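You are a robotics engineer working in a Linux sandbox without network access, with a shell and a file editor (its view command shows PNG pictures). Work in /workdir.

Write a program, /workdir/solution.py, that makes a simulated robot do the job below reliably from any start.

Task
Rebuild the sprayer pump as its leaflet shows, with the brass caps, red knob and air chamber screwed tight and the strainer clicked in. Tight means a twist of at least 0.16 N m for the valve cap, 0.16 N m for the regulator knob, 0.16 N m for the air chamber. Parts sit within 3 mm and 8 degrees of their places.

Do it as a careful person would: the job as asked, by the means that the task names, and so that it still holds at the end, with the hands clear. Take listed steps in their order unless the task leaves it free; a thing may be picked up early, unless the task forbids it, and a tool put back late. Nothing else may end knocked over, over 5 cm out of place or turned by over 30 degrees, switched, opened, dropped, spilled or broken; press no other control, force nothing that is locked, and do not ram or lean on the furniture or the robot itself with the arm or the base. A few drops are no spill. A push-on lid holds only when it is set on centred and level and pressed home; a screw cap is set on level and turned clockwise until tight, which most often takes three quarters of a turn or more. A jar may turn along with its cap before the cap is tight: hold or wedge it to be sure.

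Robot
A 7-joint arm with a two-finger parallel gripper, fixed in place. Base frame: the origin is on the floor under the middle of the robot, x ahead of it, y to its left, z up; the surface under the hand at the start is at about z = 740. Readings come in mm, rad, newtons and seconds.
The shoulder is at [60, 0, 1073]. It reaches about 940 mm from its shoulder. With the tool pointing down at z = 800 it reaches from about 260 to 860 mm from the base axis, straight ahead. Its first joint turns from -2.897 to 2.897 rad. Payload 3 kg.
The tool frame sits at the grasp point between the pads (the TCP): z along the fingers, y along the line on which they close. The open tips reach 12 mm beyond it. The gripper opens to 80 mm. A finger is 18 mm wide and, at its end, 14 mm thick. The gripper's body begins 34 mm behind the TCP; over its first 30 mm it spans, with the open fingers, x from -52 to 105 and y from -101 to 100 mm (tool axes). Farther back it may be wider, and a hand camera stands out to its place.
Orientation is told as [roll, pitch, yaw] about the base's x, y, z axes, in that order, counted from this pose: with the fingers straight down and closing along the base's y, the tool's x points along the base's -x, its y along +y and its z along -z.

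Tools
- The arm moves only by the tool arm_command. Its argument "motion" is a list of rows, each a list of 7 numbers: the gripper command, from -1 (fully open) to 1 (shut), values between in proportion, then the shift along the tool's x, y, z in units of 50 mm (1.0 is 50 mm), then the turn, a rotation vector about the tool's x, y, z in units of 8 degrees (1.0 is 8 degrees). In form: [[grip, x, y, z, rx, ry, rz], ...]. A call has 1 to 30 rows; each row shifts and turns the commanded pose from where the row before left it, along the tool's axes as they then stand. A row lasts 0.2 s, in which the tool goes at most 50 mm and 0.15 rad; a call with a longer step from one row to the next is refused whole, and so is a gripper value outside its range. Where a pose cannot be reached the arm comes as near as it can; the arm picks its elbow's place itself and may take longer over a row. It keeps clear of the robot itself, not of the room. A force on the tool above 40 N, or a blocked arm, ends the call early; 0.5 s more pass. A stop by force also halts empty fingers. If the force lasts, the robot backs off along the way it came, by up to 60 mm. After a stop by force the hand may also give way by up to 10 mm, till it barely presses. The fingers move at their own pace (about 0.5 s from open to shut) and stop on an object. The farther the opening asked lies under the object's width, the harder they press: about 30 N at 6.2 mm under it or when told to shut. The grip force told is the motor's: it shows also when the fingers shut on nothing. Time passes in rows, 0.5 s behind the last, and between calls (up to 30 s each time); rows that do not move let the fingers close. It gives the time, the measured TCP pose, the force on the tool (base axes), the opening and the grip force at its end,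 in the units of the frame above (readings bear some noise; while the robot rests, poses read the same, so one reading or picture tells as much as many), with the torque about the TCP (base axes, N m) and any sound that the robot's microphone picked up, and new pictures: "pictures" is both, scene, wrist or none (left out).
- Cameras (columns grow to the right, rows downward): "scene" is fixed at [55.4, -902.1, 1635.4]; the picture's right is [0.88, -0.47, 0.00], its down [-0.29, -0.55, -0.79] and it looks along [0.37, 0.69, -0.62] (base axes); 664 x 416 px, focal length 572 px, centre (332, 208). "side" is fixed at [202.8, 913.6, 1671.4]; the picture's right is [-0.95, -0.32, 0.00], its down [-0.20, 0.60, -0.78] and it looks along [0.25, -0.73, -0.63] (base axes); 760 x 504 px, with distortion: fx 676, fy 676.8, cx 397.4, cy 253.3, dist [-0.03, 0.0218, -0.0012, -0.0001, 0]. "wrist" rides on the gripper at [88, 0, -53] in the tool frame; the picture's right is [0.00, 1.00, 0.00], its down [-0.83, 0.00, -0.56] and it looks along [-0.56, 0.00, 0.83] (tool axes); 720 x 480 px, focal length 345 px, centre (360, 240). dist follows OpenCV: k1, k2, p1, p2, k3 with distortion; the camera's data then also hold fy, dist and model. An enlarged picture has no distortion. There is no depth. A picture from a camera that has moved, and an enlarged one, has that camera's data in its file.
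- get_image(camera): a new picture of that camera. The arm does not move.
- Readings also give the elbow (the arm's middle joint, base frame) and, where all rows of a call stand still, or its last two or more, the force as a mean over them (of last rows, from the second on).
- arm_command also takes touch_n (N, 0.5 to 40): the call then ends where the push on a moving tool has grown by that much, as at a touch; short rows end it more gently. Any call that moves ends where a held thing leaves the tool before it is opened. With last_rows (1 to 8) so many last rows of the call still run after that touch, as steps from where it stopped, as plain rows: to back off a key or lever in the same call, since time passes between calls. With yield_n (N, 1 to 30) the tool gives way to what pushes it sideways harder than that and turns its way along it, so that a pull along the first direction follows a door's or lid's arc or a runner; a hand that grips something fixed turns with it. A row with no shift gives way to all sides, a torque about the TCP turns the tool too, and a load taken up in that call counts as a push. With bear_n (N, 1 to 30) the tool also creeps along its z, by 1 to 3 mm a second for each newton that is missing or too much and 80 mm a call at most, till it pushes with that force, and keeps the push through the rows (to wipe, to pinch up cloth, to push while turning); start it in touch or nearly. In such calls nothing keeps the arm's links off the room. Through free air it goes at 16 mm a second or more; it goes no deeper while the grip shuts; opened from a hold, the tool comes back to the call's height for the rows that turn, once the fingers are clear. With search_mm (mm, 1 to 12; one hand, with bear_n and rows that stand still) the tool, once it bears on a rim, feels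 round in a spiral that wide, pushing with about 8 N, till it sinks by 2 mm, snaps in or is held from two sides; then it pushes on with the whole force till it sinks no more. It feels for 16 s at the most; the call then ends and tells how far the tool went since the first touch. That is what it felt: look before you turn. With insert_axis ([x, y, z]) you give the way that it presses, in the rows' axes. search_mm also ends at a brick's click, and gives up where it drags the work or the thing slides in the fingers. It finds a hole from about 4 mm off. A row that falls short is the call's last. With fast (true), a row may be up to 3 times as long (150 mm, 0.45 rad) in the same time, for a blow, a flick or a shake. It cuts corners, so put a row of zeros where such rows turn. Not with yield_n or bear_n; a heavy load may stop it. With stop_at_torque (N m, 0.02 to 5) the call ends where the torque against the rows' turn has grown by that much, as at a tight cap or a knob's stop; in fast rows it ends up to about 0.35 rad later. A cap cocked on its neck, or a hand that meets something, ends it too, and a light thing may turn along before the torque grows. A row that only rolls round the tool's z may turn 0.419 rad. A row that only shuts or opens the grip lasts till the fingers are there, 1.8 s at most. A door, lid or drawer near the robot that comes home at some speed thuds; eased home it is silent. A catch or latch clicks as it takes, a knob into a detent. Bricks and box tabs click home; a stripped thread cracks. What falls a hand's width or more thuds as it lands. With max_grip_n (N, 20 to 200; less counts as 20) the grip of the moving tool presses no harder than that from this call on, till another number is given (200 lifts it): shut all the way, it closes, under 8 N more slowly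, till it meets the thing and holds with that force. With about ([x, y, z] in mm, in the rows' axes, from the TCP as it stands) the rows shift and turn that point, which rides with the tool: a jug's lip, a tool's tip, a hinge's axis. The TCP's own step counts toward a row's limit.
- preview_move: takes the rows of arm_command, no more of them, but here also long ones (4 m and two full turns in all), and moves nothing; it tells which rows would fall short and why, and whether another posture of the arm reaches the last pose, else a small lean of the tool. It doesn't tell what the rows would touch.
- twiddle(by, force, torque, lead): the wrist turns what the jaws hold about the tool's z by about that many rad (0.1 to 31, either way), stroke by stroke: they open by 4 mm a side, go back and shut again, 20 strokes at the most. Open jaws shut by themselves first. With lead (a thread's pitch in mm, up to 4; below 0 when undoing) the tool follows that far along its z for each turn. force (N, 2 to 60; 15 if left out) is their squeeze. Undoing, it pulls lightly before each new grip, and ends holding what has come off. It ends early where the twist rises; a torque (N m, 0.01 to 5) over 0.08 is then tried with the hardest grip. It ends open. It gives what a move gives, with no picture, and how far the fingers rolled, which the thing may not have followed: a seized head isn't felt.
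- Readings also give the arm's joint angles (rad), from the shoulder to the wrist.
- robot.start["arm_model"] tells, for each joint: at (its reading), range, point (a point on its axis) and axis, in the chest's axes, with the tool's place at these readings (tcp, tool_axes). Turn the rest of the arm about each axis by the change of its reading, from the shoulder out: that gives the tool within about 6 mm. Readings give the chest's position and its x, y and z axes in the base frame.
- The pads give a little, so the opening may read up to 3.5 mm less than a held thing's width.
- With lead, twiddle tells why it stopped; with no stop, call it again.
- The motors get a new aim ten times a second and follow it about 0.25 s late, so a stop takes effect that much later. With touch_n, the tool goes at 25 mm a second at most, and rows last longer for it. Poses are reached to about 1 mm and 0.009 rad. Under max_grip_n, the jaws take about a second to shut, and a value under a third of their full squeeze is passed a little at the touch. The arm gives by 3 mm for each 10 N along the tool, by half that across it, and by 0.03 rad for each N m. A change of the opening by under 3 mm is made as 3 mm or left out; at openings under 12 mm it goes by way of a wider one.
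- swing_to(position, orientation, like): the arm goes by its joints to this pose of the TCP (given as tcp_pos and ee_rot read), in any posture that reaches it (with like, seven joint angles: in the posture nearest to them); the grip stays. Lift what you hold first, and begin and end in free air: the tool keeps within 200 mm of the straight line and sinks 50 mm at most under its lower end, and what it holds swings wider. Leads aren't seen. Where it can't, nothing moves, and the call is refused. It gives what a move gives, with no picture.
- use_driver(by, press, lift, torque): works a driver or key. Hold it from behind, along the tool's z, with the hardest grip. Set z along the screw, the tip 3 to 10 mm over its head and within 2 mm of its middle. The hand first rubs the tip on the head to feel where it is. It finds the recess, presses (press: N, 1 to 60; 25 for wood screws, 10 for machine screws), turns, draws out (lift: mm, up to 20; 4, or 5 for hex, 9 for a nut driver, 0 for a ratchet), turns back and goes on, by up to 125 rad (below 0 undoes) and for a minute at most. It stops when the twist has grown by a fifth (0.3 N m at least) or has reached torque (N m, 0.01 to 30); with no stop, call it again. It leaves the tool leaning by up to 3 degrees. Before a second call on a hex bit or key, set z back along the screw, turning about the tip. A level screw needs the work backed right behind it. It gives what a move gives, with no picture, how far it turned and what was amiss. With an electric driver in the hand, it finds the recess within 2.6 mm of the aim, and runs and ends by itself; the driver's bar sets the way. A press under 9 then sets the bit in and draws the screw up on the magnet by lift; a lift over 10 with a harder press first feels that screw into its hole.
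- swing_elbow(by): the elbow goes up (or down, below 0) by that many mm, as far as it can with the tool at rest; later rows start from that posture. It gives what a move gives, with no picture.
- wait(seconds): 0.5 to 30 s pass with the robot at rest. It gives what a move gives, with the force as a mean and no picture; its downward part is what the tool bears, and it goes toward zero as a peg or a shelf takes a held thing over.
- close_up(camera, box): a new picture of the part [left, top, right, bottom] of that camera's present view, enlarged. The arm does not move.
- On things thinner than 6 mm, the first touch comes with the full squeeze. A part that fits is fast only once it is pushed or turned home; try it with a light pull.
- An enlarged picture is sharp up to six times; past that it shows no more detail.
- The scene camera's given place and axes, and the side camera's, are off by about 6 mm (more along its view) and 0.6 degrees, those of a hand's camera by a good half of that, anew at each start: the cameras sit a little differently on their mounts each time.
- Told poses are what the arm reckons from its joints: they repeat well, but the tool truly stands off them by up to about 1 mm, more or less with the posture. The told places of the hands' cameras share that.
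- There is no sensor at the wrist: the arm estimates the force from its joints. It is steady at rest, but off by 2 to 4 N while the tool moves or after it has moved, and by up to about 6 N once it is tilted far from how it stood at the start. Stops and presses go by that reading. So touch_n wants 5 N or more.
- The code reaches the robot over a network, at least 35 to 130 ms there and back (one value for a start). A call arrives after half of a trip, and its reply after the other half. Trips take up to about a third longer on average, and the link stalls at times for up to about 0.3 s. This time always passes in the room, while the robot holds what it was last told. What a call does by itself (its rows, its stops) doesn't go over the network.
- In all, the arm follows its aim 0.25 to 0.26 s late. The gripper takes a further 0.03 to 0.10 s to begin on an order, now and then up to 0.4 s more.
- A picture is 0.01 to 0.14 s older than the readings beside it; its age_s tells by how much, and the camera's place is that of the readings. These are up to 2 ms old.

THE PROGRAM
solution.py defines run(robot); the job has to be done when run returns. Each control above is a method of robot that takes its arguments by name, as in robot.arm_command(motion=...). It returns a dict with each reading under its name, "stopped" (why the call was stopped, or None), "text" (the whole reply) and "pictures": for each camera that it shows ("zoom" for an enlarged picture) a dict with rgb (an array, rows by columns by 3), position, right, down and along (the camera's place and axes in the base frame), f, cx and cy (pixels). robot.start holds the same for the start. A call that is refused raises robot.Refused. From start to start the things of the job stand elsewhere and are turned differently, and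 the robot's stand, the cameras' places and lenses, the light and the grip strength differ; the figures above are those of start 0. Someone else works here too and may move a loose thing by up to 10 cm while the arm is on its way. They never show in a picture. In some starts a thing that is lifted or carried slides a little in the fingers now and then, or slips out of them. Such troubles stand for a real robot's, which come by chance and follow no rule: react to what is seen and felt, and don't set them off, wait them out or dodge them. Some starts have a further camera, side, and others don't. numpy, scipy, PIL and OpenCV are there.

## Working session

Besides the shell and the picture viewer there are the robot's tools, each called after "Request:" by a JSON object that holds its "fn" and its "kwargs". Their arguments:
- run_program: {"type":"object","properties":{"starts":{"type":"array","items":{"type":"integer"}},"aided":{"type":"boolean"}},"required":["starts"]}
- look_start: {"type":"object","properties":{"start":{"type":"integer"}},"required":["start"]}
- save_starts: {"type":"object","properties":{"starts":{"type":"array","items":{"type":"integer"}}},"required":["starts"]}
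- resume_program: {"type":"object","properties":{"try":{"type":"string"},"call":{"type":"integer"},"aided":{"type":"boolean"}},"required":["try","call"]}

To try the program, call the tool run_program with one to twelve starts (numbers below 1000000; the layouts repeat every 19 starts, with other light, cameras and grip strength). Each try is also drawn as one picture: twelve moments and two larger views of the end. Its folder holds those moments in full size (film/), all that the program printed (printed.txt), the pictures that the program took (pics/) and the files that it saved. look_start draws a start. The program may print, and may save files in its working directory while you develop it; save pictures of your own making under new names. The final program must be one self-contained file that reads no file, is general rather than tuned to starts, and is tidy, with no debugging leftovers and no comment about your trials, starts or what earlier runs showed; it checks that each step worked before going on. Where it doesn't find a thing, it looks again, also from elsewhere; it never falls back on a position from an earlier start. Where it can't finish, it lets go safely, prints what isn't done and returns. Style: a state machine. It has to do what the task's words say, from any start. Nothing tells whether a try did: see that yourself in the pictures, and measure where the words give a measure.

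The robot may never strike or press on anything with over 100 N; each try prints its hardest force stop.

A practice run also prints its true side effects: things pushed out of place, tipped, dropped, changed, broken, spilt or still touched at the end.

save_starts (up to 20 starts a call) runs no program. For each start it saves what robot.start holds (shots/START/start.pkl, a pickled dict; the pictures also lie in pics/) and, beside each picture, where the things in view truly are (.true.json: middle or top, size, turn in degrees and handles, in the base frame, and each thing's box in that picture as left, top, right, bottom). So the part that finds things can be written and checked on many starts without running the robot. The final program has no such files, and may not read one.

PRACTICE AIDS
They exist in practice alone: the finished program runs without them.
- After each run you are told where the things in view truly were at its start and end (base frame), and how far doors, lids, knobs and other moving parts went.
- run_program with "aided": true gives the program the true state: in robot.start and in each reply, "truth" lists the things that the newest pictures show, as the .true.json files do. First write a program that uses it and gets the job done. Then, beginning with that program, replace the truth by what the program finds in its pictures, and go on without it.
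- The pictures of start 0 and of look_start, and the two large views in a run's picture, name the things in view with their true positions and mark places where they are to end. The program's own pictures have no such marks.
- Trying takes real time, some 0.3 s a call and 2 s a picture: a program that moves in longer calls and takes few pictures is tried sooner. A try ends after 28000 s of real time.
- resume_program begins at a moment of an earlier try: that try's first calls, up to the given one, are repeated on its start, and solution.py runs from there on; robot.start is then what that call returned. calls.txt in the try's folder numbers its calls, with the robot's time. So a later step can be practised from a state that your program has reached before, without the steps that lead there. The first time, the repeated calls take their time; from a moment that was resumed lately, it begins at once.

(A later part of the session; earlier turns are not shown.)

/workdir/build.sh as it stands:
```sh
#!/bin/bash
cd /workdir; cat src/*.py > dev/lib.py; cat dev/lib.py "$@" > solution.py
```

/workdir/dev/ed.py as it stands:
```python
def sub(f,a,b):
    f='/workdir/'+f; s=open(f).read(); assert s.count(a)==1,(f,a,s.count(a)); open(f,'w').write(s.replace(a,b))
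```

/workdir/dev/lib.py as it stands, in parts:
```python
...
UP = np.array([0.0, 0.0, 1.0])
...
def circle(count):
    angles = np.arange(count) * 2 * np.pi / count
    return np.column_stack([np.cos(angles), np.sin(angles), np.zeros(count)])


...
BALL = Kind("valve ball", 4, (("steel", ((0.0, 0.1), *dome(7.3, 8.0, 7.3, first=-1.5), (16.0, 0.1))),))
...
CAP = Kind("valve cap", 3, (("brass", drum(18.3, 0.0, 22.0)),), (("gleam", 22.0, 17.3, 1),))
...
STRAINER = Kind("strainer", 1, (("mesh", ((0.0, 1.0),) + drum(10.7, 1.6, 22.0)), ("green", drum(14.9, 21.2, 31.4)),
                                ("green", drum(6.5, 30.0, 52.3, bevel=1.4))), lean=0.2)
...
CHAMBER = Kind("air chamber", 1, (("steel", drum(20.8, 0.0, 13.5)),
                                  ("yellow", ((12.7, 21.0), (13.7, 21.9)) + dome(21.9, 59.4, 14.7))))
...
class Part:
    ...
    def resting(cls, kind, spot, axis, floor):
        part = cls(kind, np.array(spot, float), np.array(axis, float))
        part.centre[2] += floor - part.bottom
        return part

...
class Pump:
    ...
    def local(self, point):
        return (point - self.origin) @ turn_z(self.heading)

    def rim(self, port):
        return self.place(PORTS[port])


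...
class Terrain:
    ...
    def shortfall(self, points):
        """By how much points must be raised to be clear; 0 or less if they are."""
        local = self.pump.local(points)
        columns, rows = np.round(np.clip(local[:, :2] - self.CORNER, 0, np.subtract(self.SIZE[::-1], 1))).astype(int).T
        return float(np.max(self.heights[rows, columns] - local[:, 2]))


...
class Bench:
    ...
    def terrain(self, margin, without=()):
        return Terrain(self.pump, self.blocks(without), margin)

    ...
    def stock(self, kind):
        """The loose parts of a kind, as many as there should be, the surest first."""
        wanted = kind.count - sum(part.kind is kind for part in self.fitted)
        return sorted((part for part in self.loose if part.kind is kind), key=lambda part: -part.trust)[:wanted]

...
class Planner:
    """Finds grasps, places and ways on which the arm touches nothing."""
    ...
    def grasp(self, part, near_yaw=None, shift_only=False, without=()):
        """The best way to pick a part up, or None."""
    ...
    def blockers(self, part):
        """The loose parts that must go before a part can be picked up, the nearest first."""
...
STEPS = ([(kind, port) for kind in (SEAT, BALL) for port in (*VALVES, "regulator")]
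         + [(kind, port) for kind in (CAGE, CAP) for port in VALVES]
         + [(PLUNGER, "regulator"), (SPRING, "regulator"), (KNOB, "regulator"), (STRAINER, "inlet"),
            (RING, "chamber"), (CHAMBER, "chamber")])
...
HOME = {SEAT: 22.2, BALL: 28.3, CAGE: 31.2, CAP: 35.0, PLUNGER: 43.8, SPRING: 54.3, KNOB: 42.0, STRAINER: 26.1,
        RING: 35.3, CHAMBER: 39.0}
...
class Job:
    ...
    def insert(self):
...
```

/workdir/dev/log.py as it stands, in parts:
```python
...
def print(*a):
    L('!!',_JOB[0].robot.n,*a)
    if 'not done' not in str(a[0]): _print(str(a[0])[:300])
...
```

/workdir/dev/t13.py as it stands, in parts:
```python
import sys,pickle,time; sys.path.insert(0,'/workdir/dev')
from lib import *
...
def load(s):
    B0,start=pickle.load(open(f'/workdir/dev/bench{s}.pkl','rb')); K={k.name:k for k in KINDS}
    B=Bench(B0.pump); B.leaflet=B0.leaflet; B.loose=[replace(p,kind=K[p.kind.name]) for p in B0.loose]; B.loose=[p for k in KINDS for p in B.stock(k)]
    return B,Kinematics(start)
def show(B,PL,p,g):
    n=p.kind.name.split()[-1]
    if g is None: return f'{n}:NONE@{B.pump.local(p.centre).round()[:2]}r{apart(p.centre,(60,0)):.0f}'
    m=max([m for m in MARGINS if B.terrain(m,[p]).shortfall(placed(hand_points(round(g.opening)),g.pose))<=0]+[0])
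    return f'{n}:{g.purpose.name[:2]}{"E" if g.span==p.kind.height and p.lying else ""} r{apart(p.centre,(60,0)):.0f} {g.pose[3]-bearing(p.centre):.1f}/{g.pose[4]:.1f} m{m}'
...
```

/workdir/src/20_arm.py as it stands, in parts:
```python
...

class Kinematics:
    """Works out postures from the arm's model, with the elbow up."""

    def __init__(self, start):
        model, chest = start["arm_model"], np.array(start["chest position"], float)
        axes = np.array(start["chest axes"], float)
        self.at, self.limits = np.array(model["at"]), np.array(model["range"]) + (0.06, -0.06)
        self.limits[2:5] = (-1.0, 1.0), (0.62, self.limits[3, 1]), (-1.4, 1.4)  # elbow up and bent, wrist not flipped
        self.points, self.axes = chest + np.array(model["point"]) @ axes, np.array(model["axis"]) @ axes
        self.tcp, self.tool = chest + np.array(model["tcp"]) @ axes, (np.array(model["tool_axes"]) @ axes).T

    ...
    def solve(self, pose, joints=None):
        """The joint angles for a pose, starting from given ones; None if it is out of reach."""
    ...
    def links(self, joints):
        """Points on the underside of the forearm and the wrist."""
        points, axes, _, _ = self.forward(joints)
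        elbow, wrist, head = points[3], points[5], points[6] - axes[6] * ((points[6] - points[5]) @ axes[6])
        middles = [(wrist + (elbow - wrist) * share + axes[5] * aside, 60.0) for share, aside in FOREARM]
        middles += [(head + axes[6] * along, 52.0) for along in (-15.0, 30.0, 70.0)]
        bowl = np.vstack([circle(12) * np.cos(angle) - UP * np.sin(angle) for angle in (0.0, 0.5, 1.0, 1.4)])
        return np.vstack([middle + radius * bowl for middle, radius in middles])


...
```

```bash
cd /workdir && python3 - <<'E'
import sys; sys.path.insert(0,'dev')
from ed import sub
sub('src/20_arm.py','''        bowl = np.vstack([circle(12) * np.cos(angle) - UP * np.sin(angle) for angle in (0.0, 0.5, 1.0, 1.4)])
        return np.vstack([middle + radius * bowl for middle, radius in middles])''','''        return np.vstack([middle + radius * BOWL for middle, radius in middles])''')
sub('src/20_arm.py','''

class Kinematics:''','''BOWL = np.vstack([circle(int(26 * np.cos(angle))) * np.cos(angle) - UP * np.sin(angle) for angle in np.arange(0.0, 1.5, 0.24)])


class Kinematics:''')
E
./build.sh dev/log.py; cd dev; cat > /tmp/s12.py <<'E'
import sys; sys.path.insert(0,'/workdir/dev')
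from t13 import *
for s,kind in ((3,CAP),(6,BALL),(15,BALL)):
    B,K=load(s); PL=Planner(K,B); p=max(B.stock(kind),key=lambda p:B.pump.local(p.centre)[0])
    for PL.thorough in (False,True):
        t=time.time(); g=PL.grasp(p); g2=PL.grasp(p,without=B.loose); t1=time.time(); bl=PL.blockers(p) if g is None else []
        B2=replace(B,loose=[p]); print(s,PL.thorough,show(B,PL,p,g),'|',show(B2,PL,p,g2),g2 and g2.opening,[b.kind.name for b in bl],f'{t1-t:.1f}s {time.time()-t1:.1f}s')
for s in range(19):
    B,K=load(s); later=Planner(K,replace(B,loose=[],fitted=[Part.resting(k,B.pump.rim(q),UP,740+HOME[k]) for k,q in STEPS[:-1]])); PL=Planner(K,B)
    for p in B.stock(STRAINER)+B.stock(CHAMBER):
        if later.grasp(p) is None: print(s,'later',show(B,PL,p,PL.grasp(p,shift_only=True)))
E
python3 /tmp/s12.py
```

```text
3 False cap:NONE@[ 195. -248.]r856 | cap:NONE@[ 195. -248.]r856 None [] 0.3s 0.9s
3 True cap:NONE@[ 195. -248.]r856 | cap:SH r856 -2.2/0.8 m0 41 ['air chamber'] 0.9s 0.5s
6 False ball:NONE@[158.  51.]r763 | ball:SH r763 3.0/0.7 m1.0 20 ['regulator spring'] 0.7s 0.7s
6 True ball:SH r763 3.1/0.7 m0 | ball:SH r763 3.0/0.7 m1.0 20 [] 2.4s 0.1s
15 False ball:NONE@[157.  12.]r763 | ball:SH r763 3.2/0.7 m1.0 20 ['air chamber'] 0.8s 0.4s
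15 True ball:NONE@[157.  12.]r763 | ball:SH r763 3.1/0.7 m1.0 20 ['air chamber'] 2.3s 1.2s
```

```bash
cd /workdir/dev; cat > /tmp/s12.py <<'E'
import sys; sys.path.insert(0,'/workdir/dev')
from t13 import *
for s in (5,4):
  B,K=load(s); later=Planner(K,replace(B,loose=[],fitted=[Part.resting(k,B.pump.rim(q),UP,740+HOME[k]) for k,q in STEPS[:-1]]))
  p=B.stock(CHAMBER)[0]; g=later.grasp(p); j=K.solve(g.pose); print(p.centre.round(),g.pose.round(2),j.round(2),B.pump.rim('inlet').round())
  for m in (0,4.5,10,20): T=later.bench.terrain(m); print(m,round(T.shortfall(K.links(j)),1),round(T.shortfall(K.links(np.array([-0.548,1.428,-0.051,0.796,-0.012,0.208,-3.042]))),1))
E
python3 /tmp/s12.py
```

```text
[ 753. -564.  762.] [ 750.25 -561.82  770.14    2.53    0.8 ] [-0.7   1.51  0.06  0.68  0.13  0.15 -3.36] [ 698. -282.  787.]
0 -50.5 -11.0
4.5 -45.3 7.7
10 -39.8 19.9
20 -23.0 29.9
[ 796. -486.  762.] [ 7.9458e+02 -4.8455e+02  7.7091e+02  2.1500e+00  7.0000e-01] [-0.53  1.44 -0.11  0.7  -0.51  0.41 -2.25] [ 748. -232.  787.]
0 -40.6 -42.2
4.5 -36.1 -37.7
10 -30.6 -29.7
20 -11.4 -7.9
```

```bash
cd /workdir && wc -l src/*.py dev/log.py && ls runs | tail -5
```

```text
   95 src/10_core.py
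  205 src/20_arm.py
   79 src/30_view.py
  128 src/35_parts.py
  122 src/40_pump.py
  313 src/45_station.py
  116 src/50_bench.py
  286 src/60_plan.py
  552 src/70_job.py
   55 dev/log.py
 1951 total
018_start0
018_start1
018_start2
018_start6
019_start5
```

```bash
cd /workdir && cat src/70_job.py
```

```text
# ------------------------------------------------------------------------------------- the job

VALVES = ("valve 1", "valve 2", "valve 3")
STEPS = ([(kind, port) for kind in (SEAT, BALL) for port in (*VALVES, "regulator")]
         + [(kind, port) for kind in (CAGE, CAP) for port in VALVES]
         + [(PLUNGER, "regulator"), (SPRING, "regulator"), (KNOB, "regulator"), (STRAINER, "inlet"),
            (RING, "chamber"), (CHAMBER, "chamber")])
# The height of each kind's foot over the table once it is fitted.
HOME = {SEAT: 22.2, BALL: 28.3, CAGE: 31.2, CAP: 35.0, PLUNGER: 43.8, SPRING: 54.3, KNOB: 42.0, STRAINER: 26.1,
        RING: 35.3, CHAMBER: 39.0}
# The height of the foot at which the hand stops, for the kinds that are then turned or pressed home.
SET_ON = {CAP: 40.0, KNOB: 48.0, CHAMBER: 44.3, STRAINER: 27.3}
SCREWED = (CAP, KNOB, CHAMBER)
DROPPED = (SEAT, BALL, CAGE, RING)      # these are let go with the fingertips on the port's rim
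# What a sunken part shows once it is home: circles that have or lack a colour.
# Each is (colour, least likeness, height, radius, whether it has the colour).
MARKS = {SEAT: (("blue", 0.0, 9.0, 8.5, True), ("blue", 0.0, 9.0, 2.5, False), ("blue", 0.0, 15.0, 11.7, False)),
         BALL: (("steel", 0.0, 16.0, 2.5, True), ("black", 0.0, 16.0, 2.0, False)),
         RING: (("black", -0.95, 3.0, 17.5, True), ("black", 0.0, 11.7, 13.0, False))}
SEATED = 2.0            # a held part that stays higher than this over its place has met something
LEAD = 2.0              # the pitch of the threads
TWIST = 0.3             # N m; what the threads are tightened to
LEAST_TWIST = 0.2       # N m; what they must then be felt to bear
PATIENCE = 8            # setbacks in one step before the job is given up
# Camera places (pump's frame), yaws and pitches.
PORT_VIEWS = (((-70.0, 0.0, 200.0), 0.0, 0.0), ((20.0, -75.0, 240.0), 1.5, 0.5), ((-10.0, 0.0, 290.0), 0.0, 0.3),
              ((20.0, 75.0, 240.0), -1.5, 0.5))
TABLE_VIEWS = ([((-5.0, y, 330.0), 0.0, 0.0) for y in (300.0, 20.0, -270.0)]
               + [((-200.0, y, 380.0), 0.0, 0.38) for y in (-270.0, 20.0, 300.0)])
FURTHER_VIEWS = ([((x, y, 260.0), 1.57, 0.45) for x, y in ((-120.0, 330.0), (60.0, 330.0), (60.0, 130.0), (-120.0, 130.0))]
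                 + [((x, y, 260.0), 1.57, 0.45) for x, y in ((-120.0, -90.0), (60.0, -90.0), (60.0, -330.0), (-120.0, -330.0))]
                 + [((-280.0, y, 300.0), 0.0, 0.45) for y in (-400.0, -130.0, 150.0)])


class State(Enum):
    FIND_PUMP = auto()      # locates the pump and calibrates the hand camera on its ports
    SURVEY = auto()         # looks the table over for the loose parts
    CHOOSE = auto()         # picks out the part to take next
    EXAMINE = auto()        # measures it from close by
    PICK = auto()           # takes it
    PUT_DOWN = auto()       # stands it up, or puts it where it is easier to get at
    INSERT = auto()         # brings it to its port
    SCREW = auto()          # turns it tight
    PRESS = auto()          # pushes it till it clicks
    CHECK = auto()          # makes sure that it is home
    NUDGE = auto()          # helps a seat or the ring down if it has stuck on the way
    TAKE_OFF = auto()       # takes any other part off again if it is not home
    RECOVER = auto()        # gets the hand clear after a setback
    LEAVE = auto()          # lets go and goes up
    END = auto()


class Job:
    """The state machine: each state is a method that gives the next state."""

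    def __init__(self, robot):
        self.robot, self.arm, self.kinematics = robot, Arm(robot), Kinematics(robot.start)
        self.mount, self.cast = np.zeros(6), View(robot.start["pictures"]["wrist"]).colour_cast()
        self.bench = self.planner = None
        self.calibrated = self.surveyed = False
        self.todo, self.setbacks = list(STEPS), 0
        self.part = self.grasp = None       # the part in question and how it is taken
        self.out_of_turn = False            # whether it is only moved, before its own step is due
        self.doubted = None                 # where it stood when it last seemed to have been moved
        self.held = None                    # the same part in the tool's frame, while it is in the hand
        self.at_port = False                # whether it may have been left at its port
        self.fast = False                   # whether it has been felt to be tight, or heard to click
        self.lost_at = None                 # where to look first for a part that has gone

    def run(self):
        state = State.FIND_PUMP
        while state is not State.END:
            try:
                state = getattr(self, state.name.lower())()
            except (Trouble, self.robot.Refused) as trouble:
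                print(f"{state.name.lower()}: {trouble}")
                self.arm.take_stock()
                self.setbacks += 1
                state = State.END if state is State.LEAVE else State.RECOVER
            if self.setbacks > PATIENCE and state not in (State.LEAVE, State.END):
                state = State.LEAVE
        for kind, port in self.todo:
            print(f"not done: the {kind.name} at the {port} port")

    # ---- looking and moving

    def picture(self):
        return View(self.robot.get_image(camera="wrist")["pictures"]["wrist"], self.mount, self.cast)

    def zoom(self, points, margin=0.0):
        """An enlarged picture of some points and what lies within a margin round them."""
        eye = self.arm.pos + self.arm.axes @ (CAMERA_AT + CAMERA_AXES @ self.mount[:3])
        seen = (points - eye) @ self.arm.axes @ CAMERA_AXES
        wide = self.robot.start["pictures"]["wrist"]
        pixels = (wide["cx"], wide["cy"]) + wide["f"] * seen[:, :2] / seen[:, 2:]
        pad, size = wide["f"] * margin / seen[:, 2].mean(), np.array(np.shape(wide["rgb"])[1::-1])
        low = np.clip(pixels.min(axis=0) - pad, 0, size - 40)
        high = np.clip(pixels.max(axis=0) + pad, low + 40, size)
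        reply = self.robot.close_up(camera="wrist", box=[int(v) for v in (*low, *high)])
        return View(reply["pictures"]["zoom"], self.mount, self.cast)

    def sight_of(self, part, margin):
        return self.bench.sight(self.zoom(part.points(), margin), self.arm.opening)

    def travel(self, goal, opening=None, rest=2):
        """Goes to a pose over everything in the way."""
        arm = self.arm
        poses = self.planner.route(arm.aim, goal, max(arm.opening, opening or 0.0), self.held)
        if poses is None:
            raise Trouble("there is no free way")
        step = 45.0 if self.held is None else 30.0
        if poses[0][2] > arm.aim[2] + 1.0:
            arm.follow(poses[0], step=20.0)
        arm.width = arm.width if opening is None else opening
        if poses[-1][2] > goal[2] + 1.0:
            arm.follow(*poses, step=step, rest=1)
            arm.follow(goal, step=15.0, rest=rest)
        else:
            arm.follow(*poses, goal, step=step, rest=rest)

    def look_at(self, spot, height, yaw=None):
        """Takes the camera over a spot, and there lets the arm regain its usual posture.

        After a setback it stands off to one side or another, since a glare may have spoilt the last look.
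        """
        arm = self.arm
        yaw = bearing(spot) + np.clip(arm.aim[3] - bearing(spot), -1.6, 3.2) if yaw is None else yaw
        off = level(2.4 * self.setbacks / 0.5) * 25.0 * (self.setbacks > 1.0)
        self.travel(self.planner.look_pose(spot, yaw, 60.0, height, off), 60.0)
        posture = self.kinematics.solve(arm.aim)
        if posture is not None and abs(posture - arm.joints).max() > 0.35:
            arm.anchor(posture)

    def hover(self, eye, yaw, pitch):
        """Takes the camera to a place high over the table, drawn in as far as the reach demands."""
        pump = self.bench.pump
        pose = camera_pose(pump.place(eye), pump.heading + yaw, pitch)
        for _ in range(20):
            if self.kinematics.solve(pose + (*level(bearing(pose)) * 15.0, 0.0, 0.0)) is not None:
                break
            pose[:3] -= 10.0 * level(bearing(pose))
        self.travel(pose, 80.0)

    def carried(self):
        """The held part, in the base frame."""
        return in_room(self.held, self.arm.pos, self.arm.axes)

    def release(self, width):
        """Lets the held part go and rises clear of it."""
        arm, top = self.arm, self.carried().points()[:, 2].max()
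        arm.open(width)
        self.held = None
        arm.rise(max(top + TIP + 8.0 - arm.pos[2], 8.0))

    def fitted_part(self, step=None):
        """The part of a step, by default of the present one, where it is to end."""
        kind, port = step or self.todo[0]
        return Part.resting(kind, self.bench.pump.rim(port), UP, self.bench.pump.origin[2] + HOME[kind])

    def over_port(self, height, yaw, opening, aside=0.0):
        """Brings the empty fingertips to a height over the rim of the present step's port."""
        rim = self.bench.pump.rim(self.todo[0][1])
        self.travel(make_pose(rim + UP * (height + TIP) + tool_axes(yaw)[:, 1] * aside, yaw_at(rim, yaw)), opening)
        return rim

    # ---- finding things

    def find_pump(self):
        arm = self.arm
        arm.rise(max(1080.0 - arm.aim[2], 1.0), step=30.0)
        arm.anchor()
        views = [View(self.robot.start["pictures"][camera]) for camera in ("wrist", "scene")]
        if self.setbacks:
            side = (0.0, 0.5, -0.5)[self.setbacks % 3]
            arm.follow(make_pose(at_height(level(side) * 520.0, 1120.0), side), rest=2)
            views = [self.picture(), View(self.robot.get_image(camera="scene")["pictures"]["scene"])]
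        _, pump = max(map(spot_pump, views), key=lambda found: found[0])
        if pump is None:
            raise Trouble("the pump is not in sight")
        self.bench = Bench(pump)
        self.planner, views = Planner(self.kinematics, self.bench), []
        for eye, yaw, pitch in PORT_VIEWS:
            self.hover(eye, yaw, pitch)
            views.append(self.zoom(pump.place(corners((-65.0, -105.0, 20.0), (65.0, 105.0, 55.0)))))
        pump, mount, agree = calibrate(views, pump)
        if agree < 0.7:
            raise Trouble("the pump's ports are not where they seemed")
        self.bench.pump, self.mount, self.calibrated, self.setbacks = pump, mount, True, 0
        return State.SURVEY

    def survey(self):
        """Looks where a part was lost, then over the table, then from other sides, till no part is missing."""
        bench, places = self.bench, TABLE_VIEWS + FURTHER_VIEWS
        if not self.surveyed:
            views = []
            for place in TABLE_VIEWS:
                self.hover(*place)
                views.append(self.picture())
            bench.leaflet = Leaflet.find([Sight(view, 80.0) for view in views[:3]], bench.pump)
            for view in views:
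                bench.update(bench.sight(view, 80.0))
            self.surveyed, places = True, FURTHER_VIEWS
        if self.lost_at is not None:
            spot, self.lost_at = at_height(self.lost_at, bench.pump.origin[2]), None
            self.look_at(spot, 280.0)
            bench.update(bench.sight(self.picture(), 60.0))
        for place in places:
            if not bench.missing():
                break
            self.hover(*place)
            bench.update(bench.sight(self.picture(), 80.0))
        return State.CHOOSE

    def choose(self):
        """Takes on the easiest part of the kind that is due, or else one that has to be moved first."""
        if not self.todo:
            return State.LEAVE
        planner, (kind, _) = self.planner, self.todo[0]
        stock = self.bench.stock(kind)
        if not stock:
            self.bench.refuted = []
            self.setbacks += 2
            raise Trouble(f"no {kind.name} is in sight")

        def options(parts, shift_only):
            self.out_of_turn = shift_only
            return [(grasp, part) for part in parts if (grasp := planner.grasp(part, shift_only=shift_only))]

        found = (options(self.walled_in_later(), True) or options(stock, False)
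                 or options([blocker for part in stock for blocker in planner.blockers(part)], True))
        if found:
            self.grasp, self.part = max(found, key=lambda o: (o[0].purpose is Purpose.FIT, o[0].merit + o[1].trust))
        else:
            print(f"no {kind.name} seems within reach")
            self.grasp, self.part, self.out_of_turn, planner.thorough = None, stock[0], False, True
            self.setbacks += 1
        return State.EXAMINE

    def walled_in_later(self):
        """The parts of the last steps that the arm could not get at over the tall knob and strainer."""
        if self.setbacks > 3 or (KNOB, "regulator") not in self.todo[1:]:
            return []
        later = Planner(self.kinematics, replace(self.bench, loose=[], fitted=[self.fitted_part(step) for step in STEPS[:-1]]))
        return [part for kind in (STRAINER, CHAMBER) for part in self.bench.stock(kind) if later.grasp(part) is None]

    def examine(self):
        """Looks at the chosen part and its neighbours from close by, and plans the grasp anew."""
        bench, guess, yaw = self.bench, self.part, self.grasp and self.grasp.pose[3]
        self.look_at(guess.centre, 180.0, yaw)
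        bench.update(bench.sight(self.picture(), self.arm.opening))
        found = find_parts(self.sight_of(guess, 22.0), bench.floor_at)
        found = [part for part in found if part.match > 0.4 and overlap(part, guess)]
        bench.swap([part for part in bench.loose if overlap(part, guess)])
        if not found:
            print(f"the {guess.kind.name} is not where it was")
            bench.refuted.append(guess)
            self.lost_at = guess.centre if guess.kind in bench.missing() else None
            self.setbacks += 0.5
            return State.SURVEY
        self.part = replace(found[0], trust=found[0].match * 1.5)
        bench.swap([], [self.part])
        if self.part.kind is not guess.kind:
            self.setbacks += 0.5
            return State.SURVEY
        self.grasp = self.planner.grasp(self.part, yaw, self.out_of_turn)
        return State.PICK if self.grasp else State.CHOOSE

    # ---- handling a part

    def pick(self):
        part = self.part
        self.come_over()
        sight = self.sight_of(part, 12.0)
        self.bench.hide_foreground(sight, part)
        self.note("pre", sight)
        if has_moved(part, sight) and (self.doubted is None or apart(self.doubted, part.centre) > 1.5):
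            print(f"the {part.kind.name} seems to have been moved")
            self.doubted = part.centre
            self.setbacks += 0.5
            return State.EXAMINE
        self.straddle()
        self.lift()
        return State.INSERT if self.grasp.purpose is Purpose.FIT else State.PUT_DOWN

    def come_over(self):
        """Brings the open fingers just over the part."""
        grasp = self.grasp
        clear = self.bench.terrain(4.0).shortfall(placed(hand_points(grasp.opening), grasp.pose))
        above = max(clear, self.part.points()[:, 2].max() - grasp.pose[2] + TIP + 6.0)
        self.travel(raised(grasp.pose, above), grasp.opening)

    def straddle(self):
        """Lowers them round it. For the flat ring they go on till they touch what it lies on."""
        arm = self.arm
        if arm.lower(self.grasp.pose[2] + 2.0, 9.0, 5.0):
            raise Trouble("the fingers have met something")
        arm.rise(-2.0, rest=1)
        arm.settle(self.grasp.pose[:3], 0.4)
        if self.part.kind is RING:
            arm.land(self.part.bottom + lowest_tip(arm.aim[4]) - 1.5, 6.0)
            arm.ease_off()

    def lift(self):
        arm, part = self.arm, self.part
        if not arm.close(self.grasp.span):
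            raise Trouble(f"the fingers hold no {part.kind.name}")
        self.held = in_hand(part, arm.pos, arm.axes)
        if abs(self.held.centre[1]) < RING_WALL / 2:
            self.held.centre[1] = 0.0           # the fingers have centred it
        self.bench.swap([part])
        arm.rise(12.0, step=6.0)

    def put_down(self):
        arm = self.arm
        pose = self.planner.put_down(self.held, self.grasp.purpose, arm.aim)
        self.travel(raised(pose, 10.0))
        self.note("down")
        arm.lower(pose[2] - 0.5, 6.0, 1.5)
        part = self.carried()
        axis = UP if self.grasp.purpose is Purpose.STAND else part.axis
        self.release(self.grasp.opening + 2.0)
        self.bench.swap([], [replace(Part.resting(part.kind, part.centre, axis, self.bench.pump.origin[2]), trust=1.0)])
        self.setbacks += 0.5
        return State.CHOOSE

    def insert(self):
        arm, bench, (kind, port) = self.arm, self.bench, self.todo[0]
        rim, reach = bench.pump.rim(port), self.held.at(0.0)[2]
        entry = max([rim[2]] + [part.at(part.kind.height)[2] for part in bench.fitted if apart(part.centre, rim) < 10.0])
        foot = bench.pump.origin[2] + SET_ON.get(kind, HOME[kind])
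        if kind in DROPPED:
            foot = max(foot, rim[2] + TIP - reach)
        opening = 16.0 if kind is RING else max(self.grasp.span + 6.0, 2.0 * NECK_RADIUS + 5.0 if kind in DROPPED else 0.0)
        pose = self.planner.stance(self.held, at_height(rim, foot), opening, arm.aim[3])
        self.travel(raised(pose, entry - foot + 13.0), rest=1)
        self.note("over")
        if kind in (SEAT, RING):
            pose[:3] -= self.shift_in_hand()
        pose, arm.heard, self.at_port = self.spoil(pose), "", True
        if not arm.lower(pose[2] + entry - foot + 2.0, 9.0, 4.0):
            arm.follow(make_pose(at_height(pose, arm.aim[2]), pose[3]), rest=1)
            arm.settle(raised(pose, entry - foot + 1.5)[:3], 0.25)
        high = arm.land(pose[2] - 2.0) - pose[2]
        self.note(f"in high {high:.1f}")
        if high > SEATED and kind is not RING:
            arm.feel_for_hole(8.0, 5.0)
            high = arm.land(pose[2] - 2.0) - pose[2]
            self.note(f"felt high {high:.1f} off {(arm.pos - pose[:3])[:2].round(1)}")
            if high > SEATED:
                raise Trouble(f"the {kind.name} does not go in")
        if kind is STRAINER:
            return State.PRESS
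        arm.ease_off()
        if kind in SCREWED:
            return State.SCREW
        self.release(opening)
        return State.CHECK

    def shift_in_hand(self):
        """By how much the ring has shifted in the fingers. A seat that has shifted would jam, so it is taken anew."""
        part = self.carried()
        seen, agree = fit_outline(part, [self.sight_of(part, 8.0)], np.eye(3)[:2], spread=2.5)
        shift = seen.centre - part.centre
        self.note(f"shift {(shift @ self.arm.axes)[:2].round(1)} {agree:.2f}")
        if part.kind is RING:
            return shift * (agree > 0.35)
        if (agree < 0.6 or np.linalg.norm(shift) > 1.8) and self.setbacks < 3:
            raise Trouble("the seat has slid in the fingers")
        return np.zeros(3)

    def screw(self):
        arm, part = self.arm, self.carried()
        self.held, arm.span, tight = None, None, False
        for _ in range(3):
            stopped = arm.twiddle(by=31.0, force=20.0, torque=TWIST, lead=LEAD)
            self.note("twiddle")
            if stopped:
                tight = arm.feel_twist(LEAST_TWIST)
                self.note(f"tight {tight}")
                arm.open(self.grasp.span + 8.0)
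                if tight or "torque asked for" not in stopped:
                    break
        arm.open(self.grasp.span + 8.0)
        arm.rise(part.at(part.kind.height)[2] + TIP + 10.0 - arm.pos[2])
        arm.aim[4] = 0.0
        arm.anchor()
        self.fast = tight
        return State.CHECK

    def press(self):
        arm, start = self.arm, self.arm.aim.copy()
        while "snap" not in arm.heard and arm.force[2] < 31.0 and arm.aim[2] > start[2] - 20.0:
            arm.rise(-1.5, rest=2)
        self.note(f"pressed {arm.heard}")
        arm.ease_off()
        self.fast = "snap" in arm.heard
        if not self.fast:
            raise Trouble("the strainer has not clicked")
        self.release(self.grasp.span + 6.0)
        return State.CHECK

    def check(self):
        part = self.fitted_part()
        high = self.look_into_port(part) if part.kind in MARKS else self.feel_for_top(part)
        if abs(high) < 2.3 and (self.fast or part.kind not in (*SCREWED, STRAINER)):
            self.bench.fitted.append(part)
            self.todo.pop(0)
            self.setbacks, self.at_port, self.fast, self.planner.thorough = 0, False, False, False
            return State.CHOOSE
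        self.setbacks += 1
        if high <= -2.3:
            print(f"the {part.kind.name} is not at its port")
            self.lost_at, self.at_port = part.centre, False
            return State.SURVEY
        print(f"the {part.kind.name} is not home")
        self.part = replace(part, centre=part.centre + UP * high)
        return State.NUDGE if part.kind in MARKS else State.TAKE_OFF

    def look_into_port(self, part):
        """By how much a sunken part seems too high: 0 if it is home, far below that if it is not there."""
        for turn in (0.0, 1.2):
            rim = self.over_port(120.0, self.arm.aim[3] - np.copysign(turn, self.arm.aim[3] - bearing(part.centre)), 60.0)
            view = self.check_view = self.zoom(part.points(), 22.0)
            shares = mark_shares(part, rim, view)
            self.note(f"check {np.round(shares, 2)} {port_share(part, rim, view):.2f}")
            if shares[0] > 0.6 and min(shares[1:]) > 0.8:
                return 0.0
        return rim[2] - part.bottom if port_share(part, rim, view) > 0.08 else -np.inf

    def feel_for_top(self, part):
        """By how much the top of a part that stands out of its port is too high."""
        arm, top = self.arm, part.at(part.kind.height)
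        rim = self.bench.pump.rim(self.todo[0][1])
        if apart(arm.pos, top) > 10.0 or abs(arm.aim[4]) > 0.1:
            self.over_port(top[2] - rim[2] + 25.0, bearing(top), arm.opening)
        arm.width = 0.0
        arm.follow(make_pose(at_height(top, arm.aim[2]), arm.aim[3]), rest=3)
        high = arm.land(top[2] + TIP - 5.0, 6.0) - TIP - top[2]
        self.note(f"touch {high:.1f}")
        arm.rise(15.0)
        arm.anchor()
        return high

    def nudge(self):
        """Centres the ring between the fingers, from two sides, or pushes a seat down with one of them."""
        arm, heading = self.arm, self.bench.pump.heading
        if self.part.kind is RING:
            for yaw in (heading - np.pi / 4, heading + np.pi / 4):
                rim = self.over_port(12.0, yaw, 54.0)
                arm.land(rim[2] + TIP - 7.0)
                arm.open(2.0 * RING.radius - 1.0)
                arm.open(50.0)
                arm.rise(20.0)
        else:
            rim = self.over_port(12.0, heading, 20.0, aside=17.0)
            arm.settle(rim + UP * (TIP + 10.0) + tool_axes(heading)[:, 1] * (arm.opening / 2 + 7.0))
            if arm.land(rim[2] + TIP - 15.0, 12.0) > rim[2] + TIP - 2.0 and self.setbacks > 1.5:
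                arm.feel_for_hole(8.0, 3.0)
                arm.land(rim[2] + TIP - 15.0, 12.0)
            self.note("poked")
            arm.rise(rim[2] + TIP + 15.0 - arm.aim[2], step=5.0)
            arm.anchor()
        return State.CHECK

    def take_off(self):
        """Takes a part that is not home off its port again."""
        arm, part = self.arm, self.part
        self.bench.swap([], [part])
        self.grasp = self.planner.grasp(part)
        if self.grasp is None:
            return State.LEAVE
        self.grasp.purpose = Purpose.SHIFT
        self.come_over()
        self.straddle()
        if part.kind in SCREWED:
            for _ in range(2):
                if arm.twiddle(by=-31.0, force=30.0, lead=-LEAD):
                    break
            part.centre[2] += arm.pos[2] - self.grasp.pose[2]
        self.lift()
        self.at_port = False
        arm.rise(25.0)
        arm.aim[4] = 0.0
        arm.anchor()
        return State.PUT_DOWN

    # ---- setbacks and the end

    def recover(self):
        arm = self.arm
        if not self.calibrated:
            return State.FIND_PUMP
        if self.held is not None and arm.holding():
            arm.rise(25.0)
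            arm.anchor()
            self.at_port = False
            self.grasp.purpose = Purpose.STAND if self.grasp.purpose is Purpose.STAND else Purpose.SHIFT
            return State.PUT_DOWN
        if self.held is not None:
            self.lost_at, self.held = arm.pos, None
            self.at_port = self.at_port or (not self.out_of_turn and apart(arm.pos, self.fitted_part().centre) < 45.0)
        arm.open(max(arm.opening + 6.0, 36.0 if self.at_port else 25.0))
        arm.rise(max(self.bench.pump.origin[2] + 130.0 - arm.pos[2], 10.0), step=15.0)
        arm.anchor(self.kinematics.solve(arm.aim))
        return State.CHECK if self.at_port else State.SURVEY

    def leave(self):
        arm = self.arm
        if arm.holding():
            arm.lower(TABLE_Z + TIP, 6.0, 3.0)
        arm.open(arm.opening + 12.0)
        arm.rise(max(TABLE_Z + 200.0 - arm.pos[2], 10.0), step=20.0)
        return State.END

    def note(self, *what):
        pass

    def spoil(self, pose):
        return pose


def has_moved(part, sight):
    """Whether a sight shows that a part is no longer where it was measured."""
    if sight.shown_share(part) < 0.4:
        return False
    seen, agree = fit_resting(part, [sight])
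    shifted = apart(seen.centre, part.centre) > 2.5 or seen.axis @ part.axis < 0.99
    return sight.colour_share(part) < 0.45 or (agree > 0.5 and shifted)


def mark_shares(part, rim, view):
    """For each mark of a part that is home, how much of it a view shows, of what the port's neck leaves to be seen."""
    like, shares = likeness(view), []
    for colour, least, height, radius, wanted in MARKS[part.kind]:
        pixels = view.project(part.rings([(height, radius)], 48))
        crossing = np.linalg.norm(view.on_plane(pixels, rim[2]) - rim, axis=1)
        seen = crossing < BORE_RADIUS - 1.0 if radius < BORE_RADIUS else crossing > min(NECK_RADIUS + 0.5, radius - 1.0)
        shares.append(float(np.mean((sample(like[colour], pixels[seen]) > least) == wanted)))
    return shares


def port_share(part, rim, view):
    """The share of a port's mouth, or for the ring of its surroundings, that has a part's colour."""
    radii = np.arange(12.0, 22.0) if part.kind is RING else np.arange(1.0, 11.0)
    pixels = view.project(rim + np.vstack([circle(32) * radius for radius in radii]))
    colour = "white" if part.kind is BALL else part.kind.pieces[0][0]
    return float(np.mean(sample(likeness(view)[colour], pixels) > 0.0))


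def run(robot):
    Job(robot).run()
```

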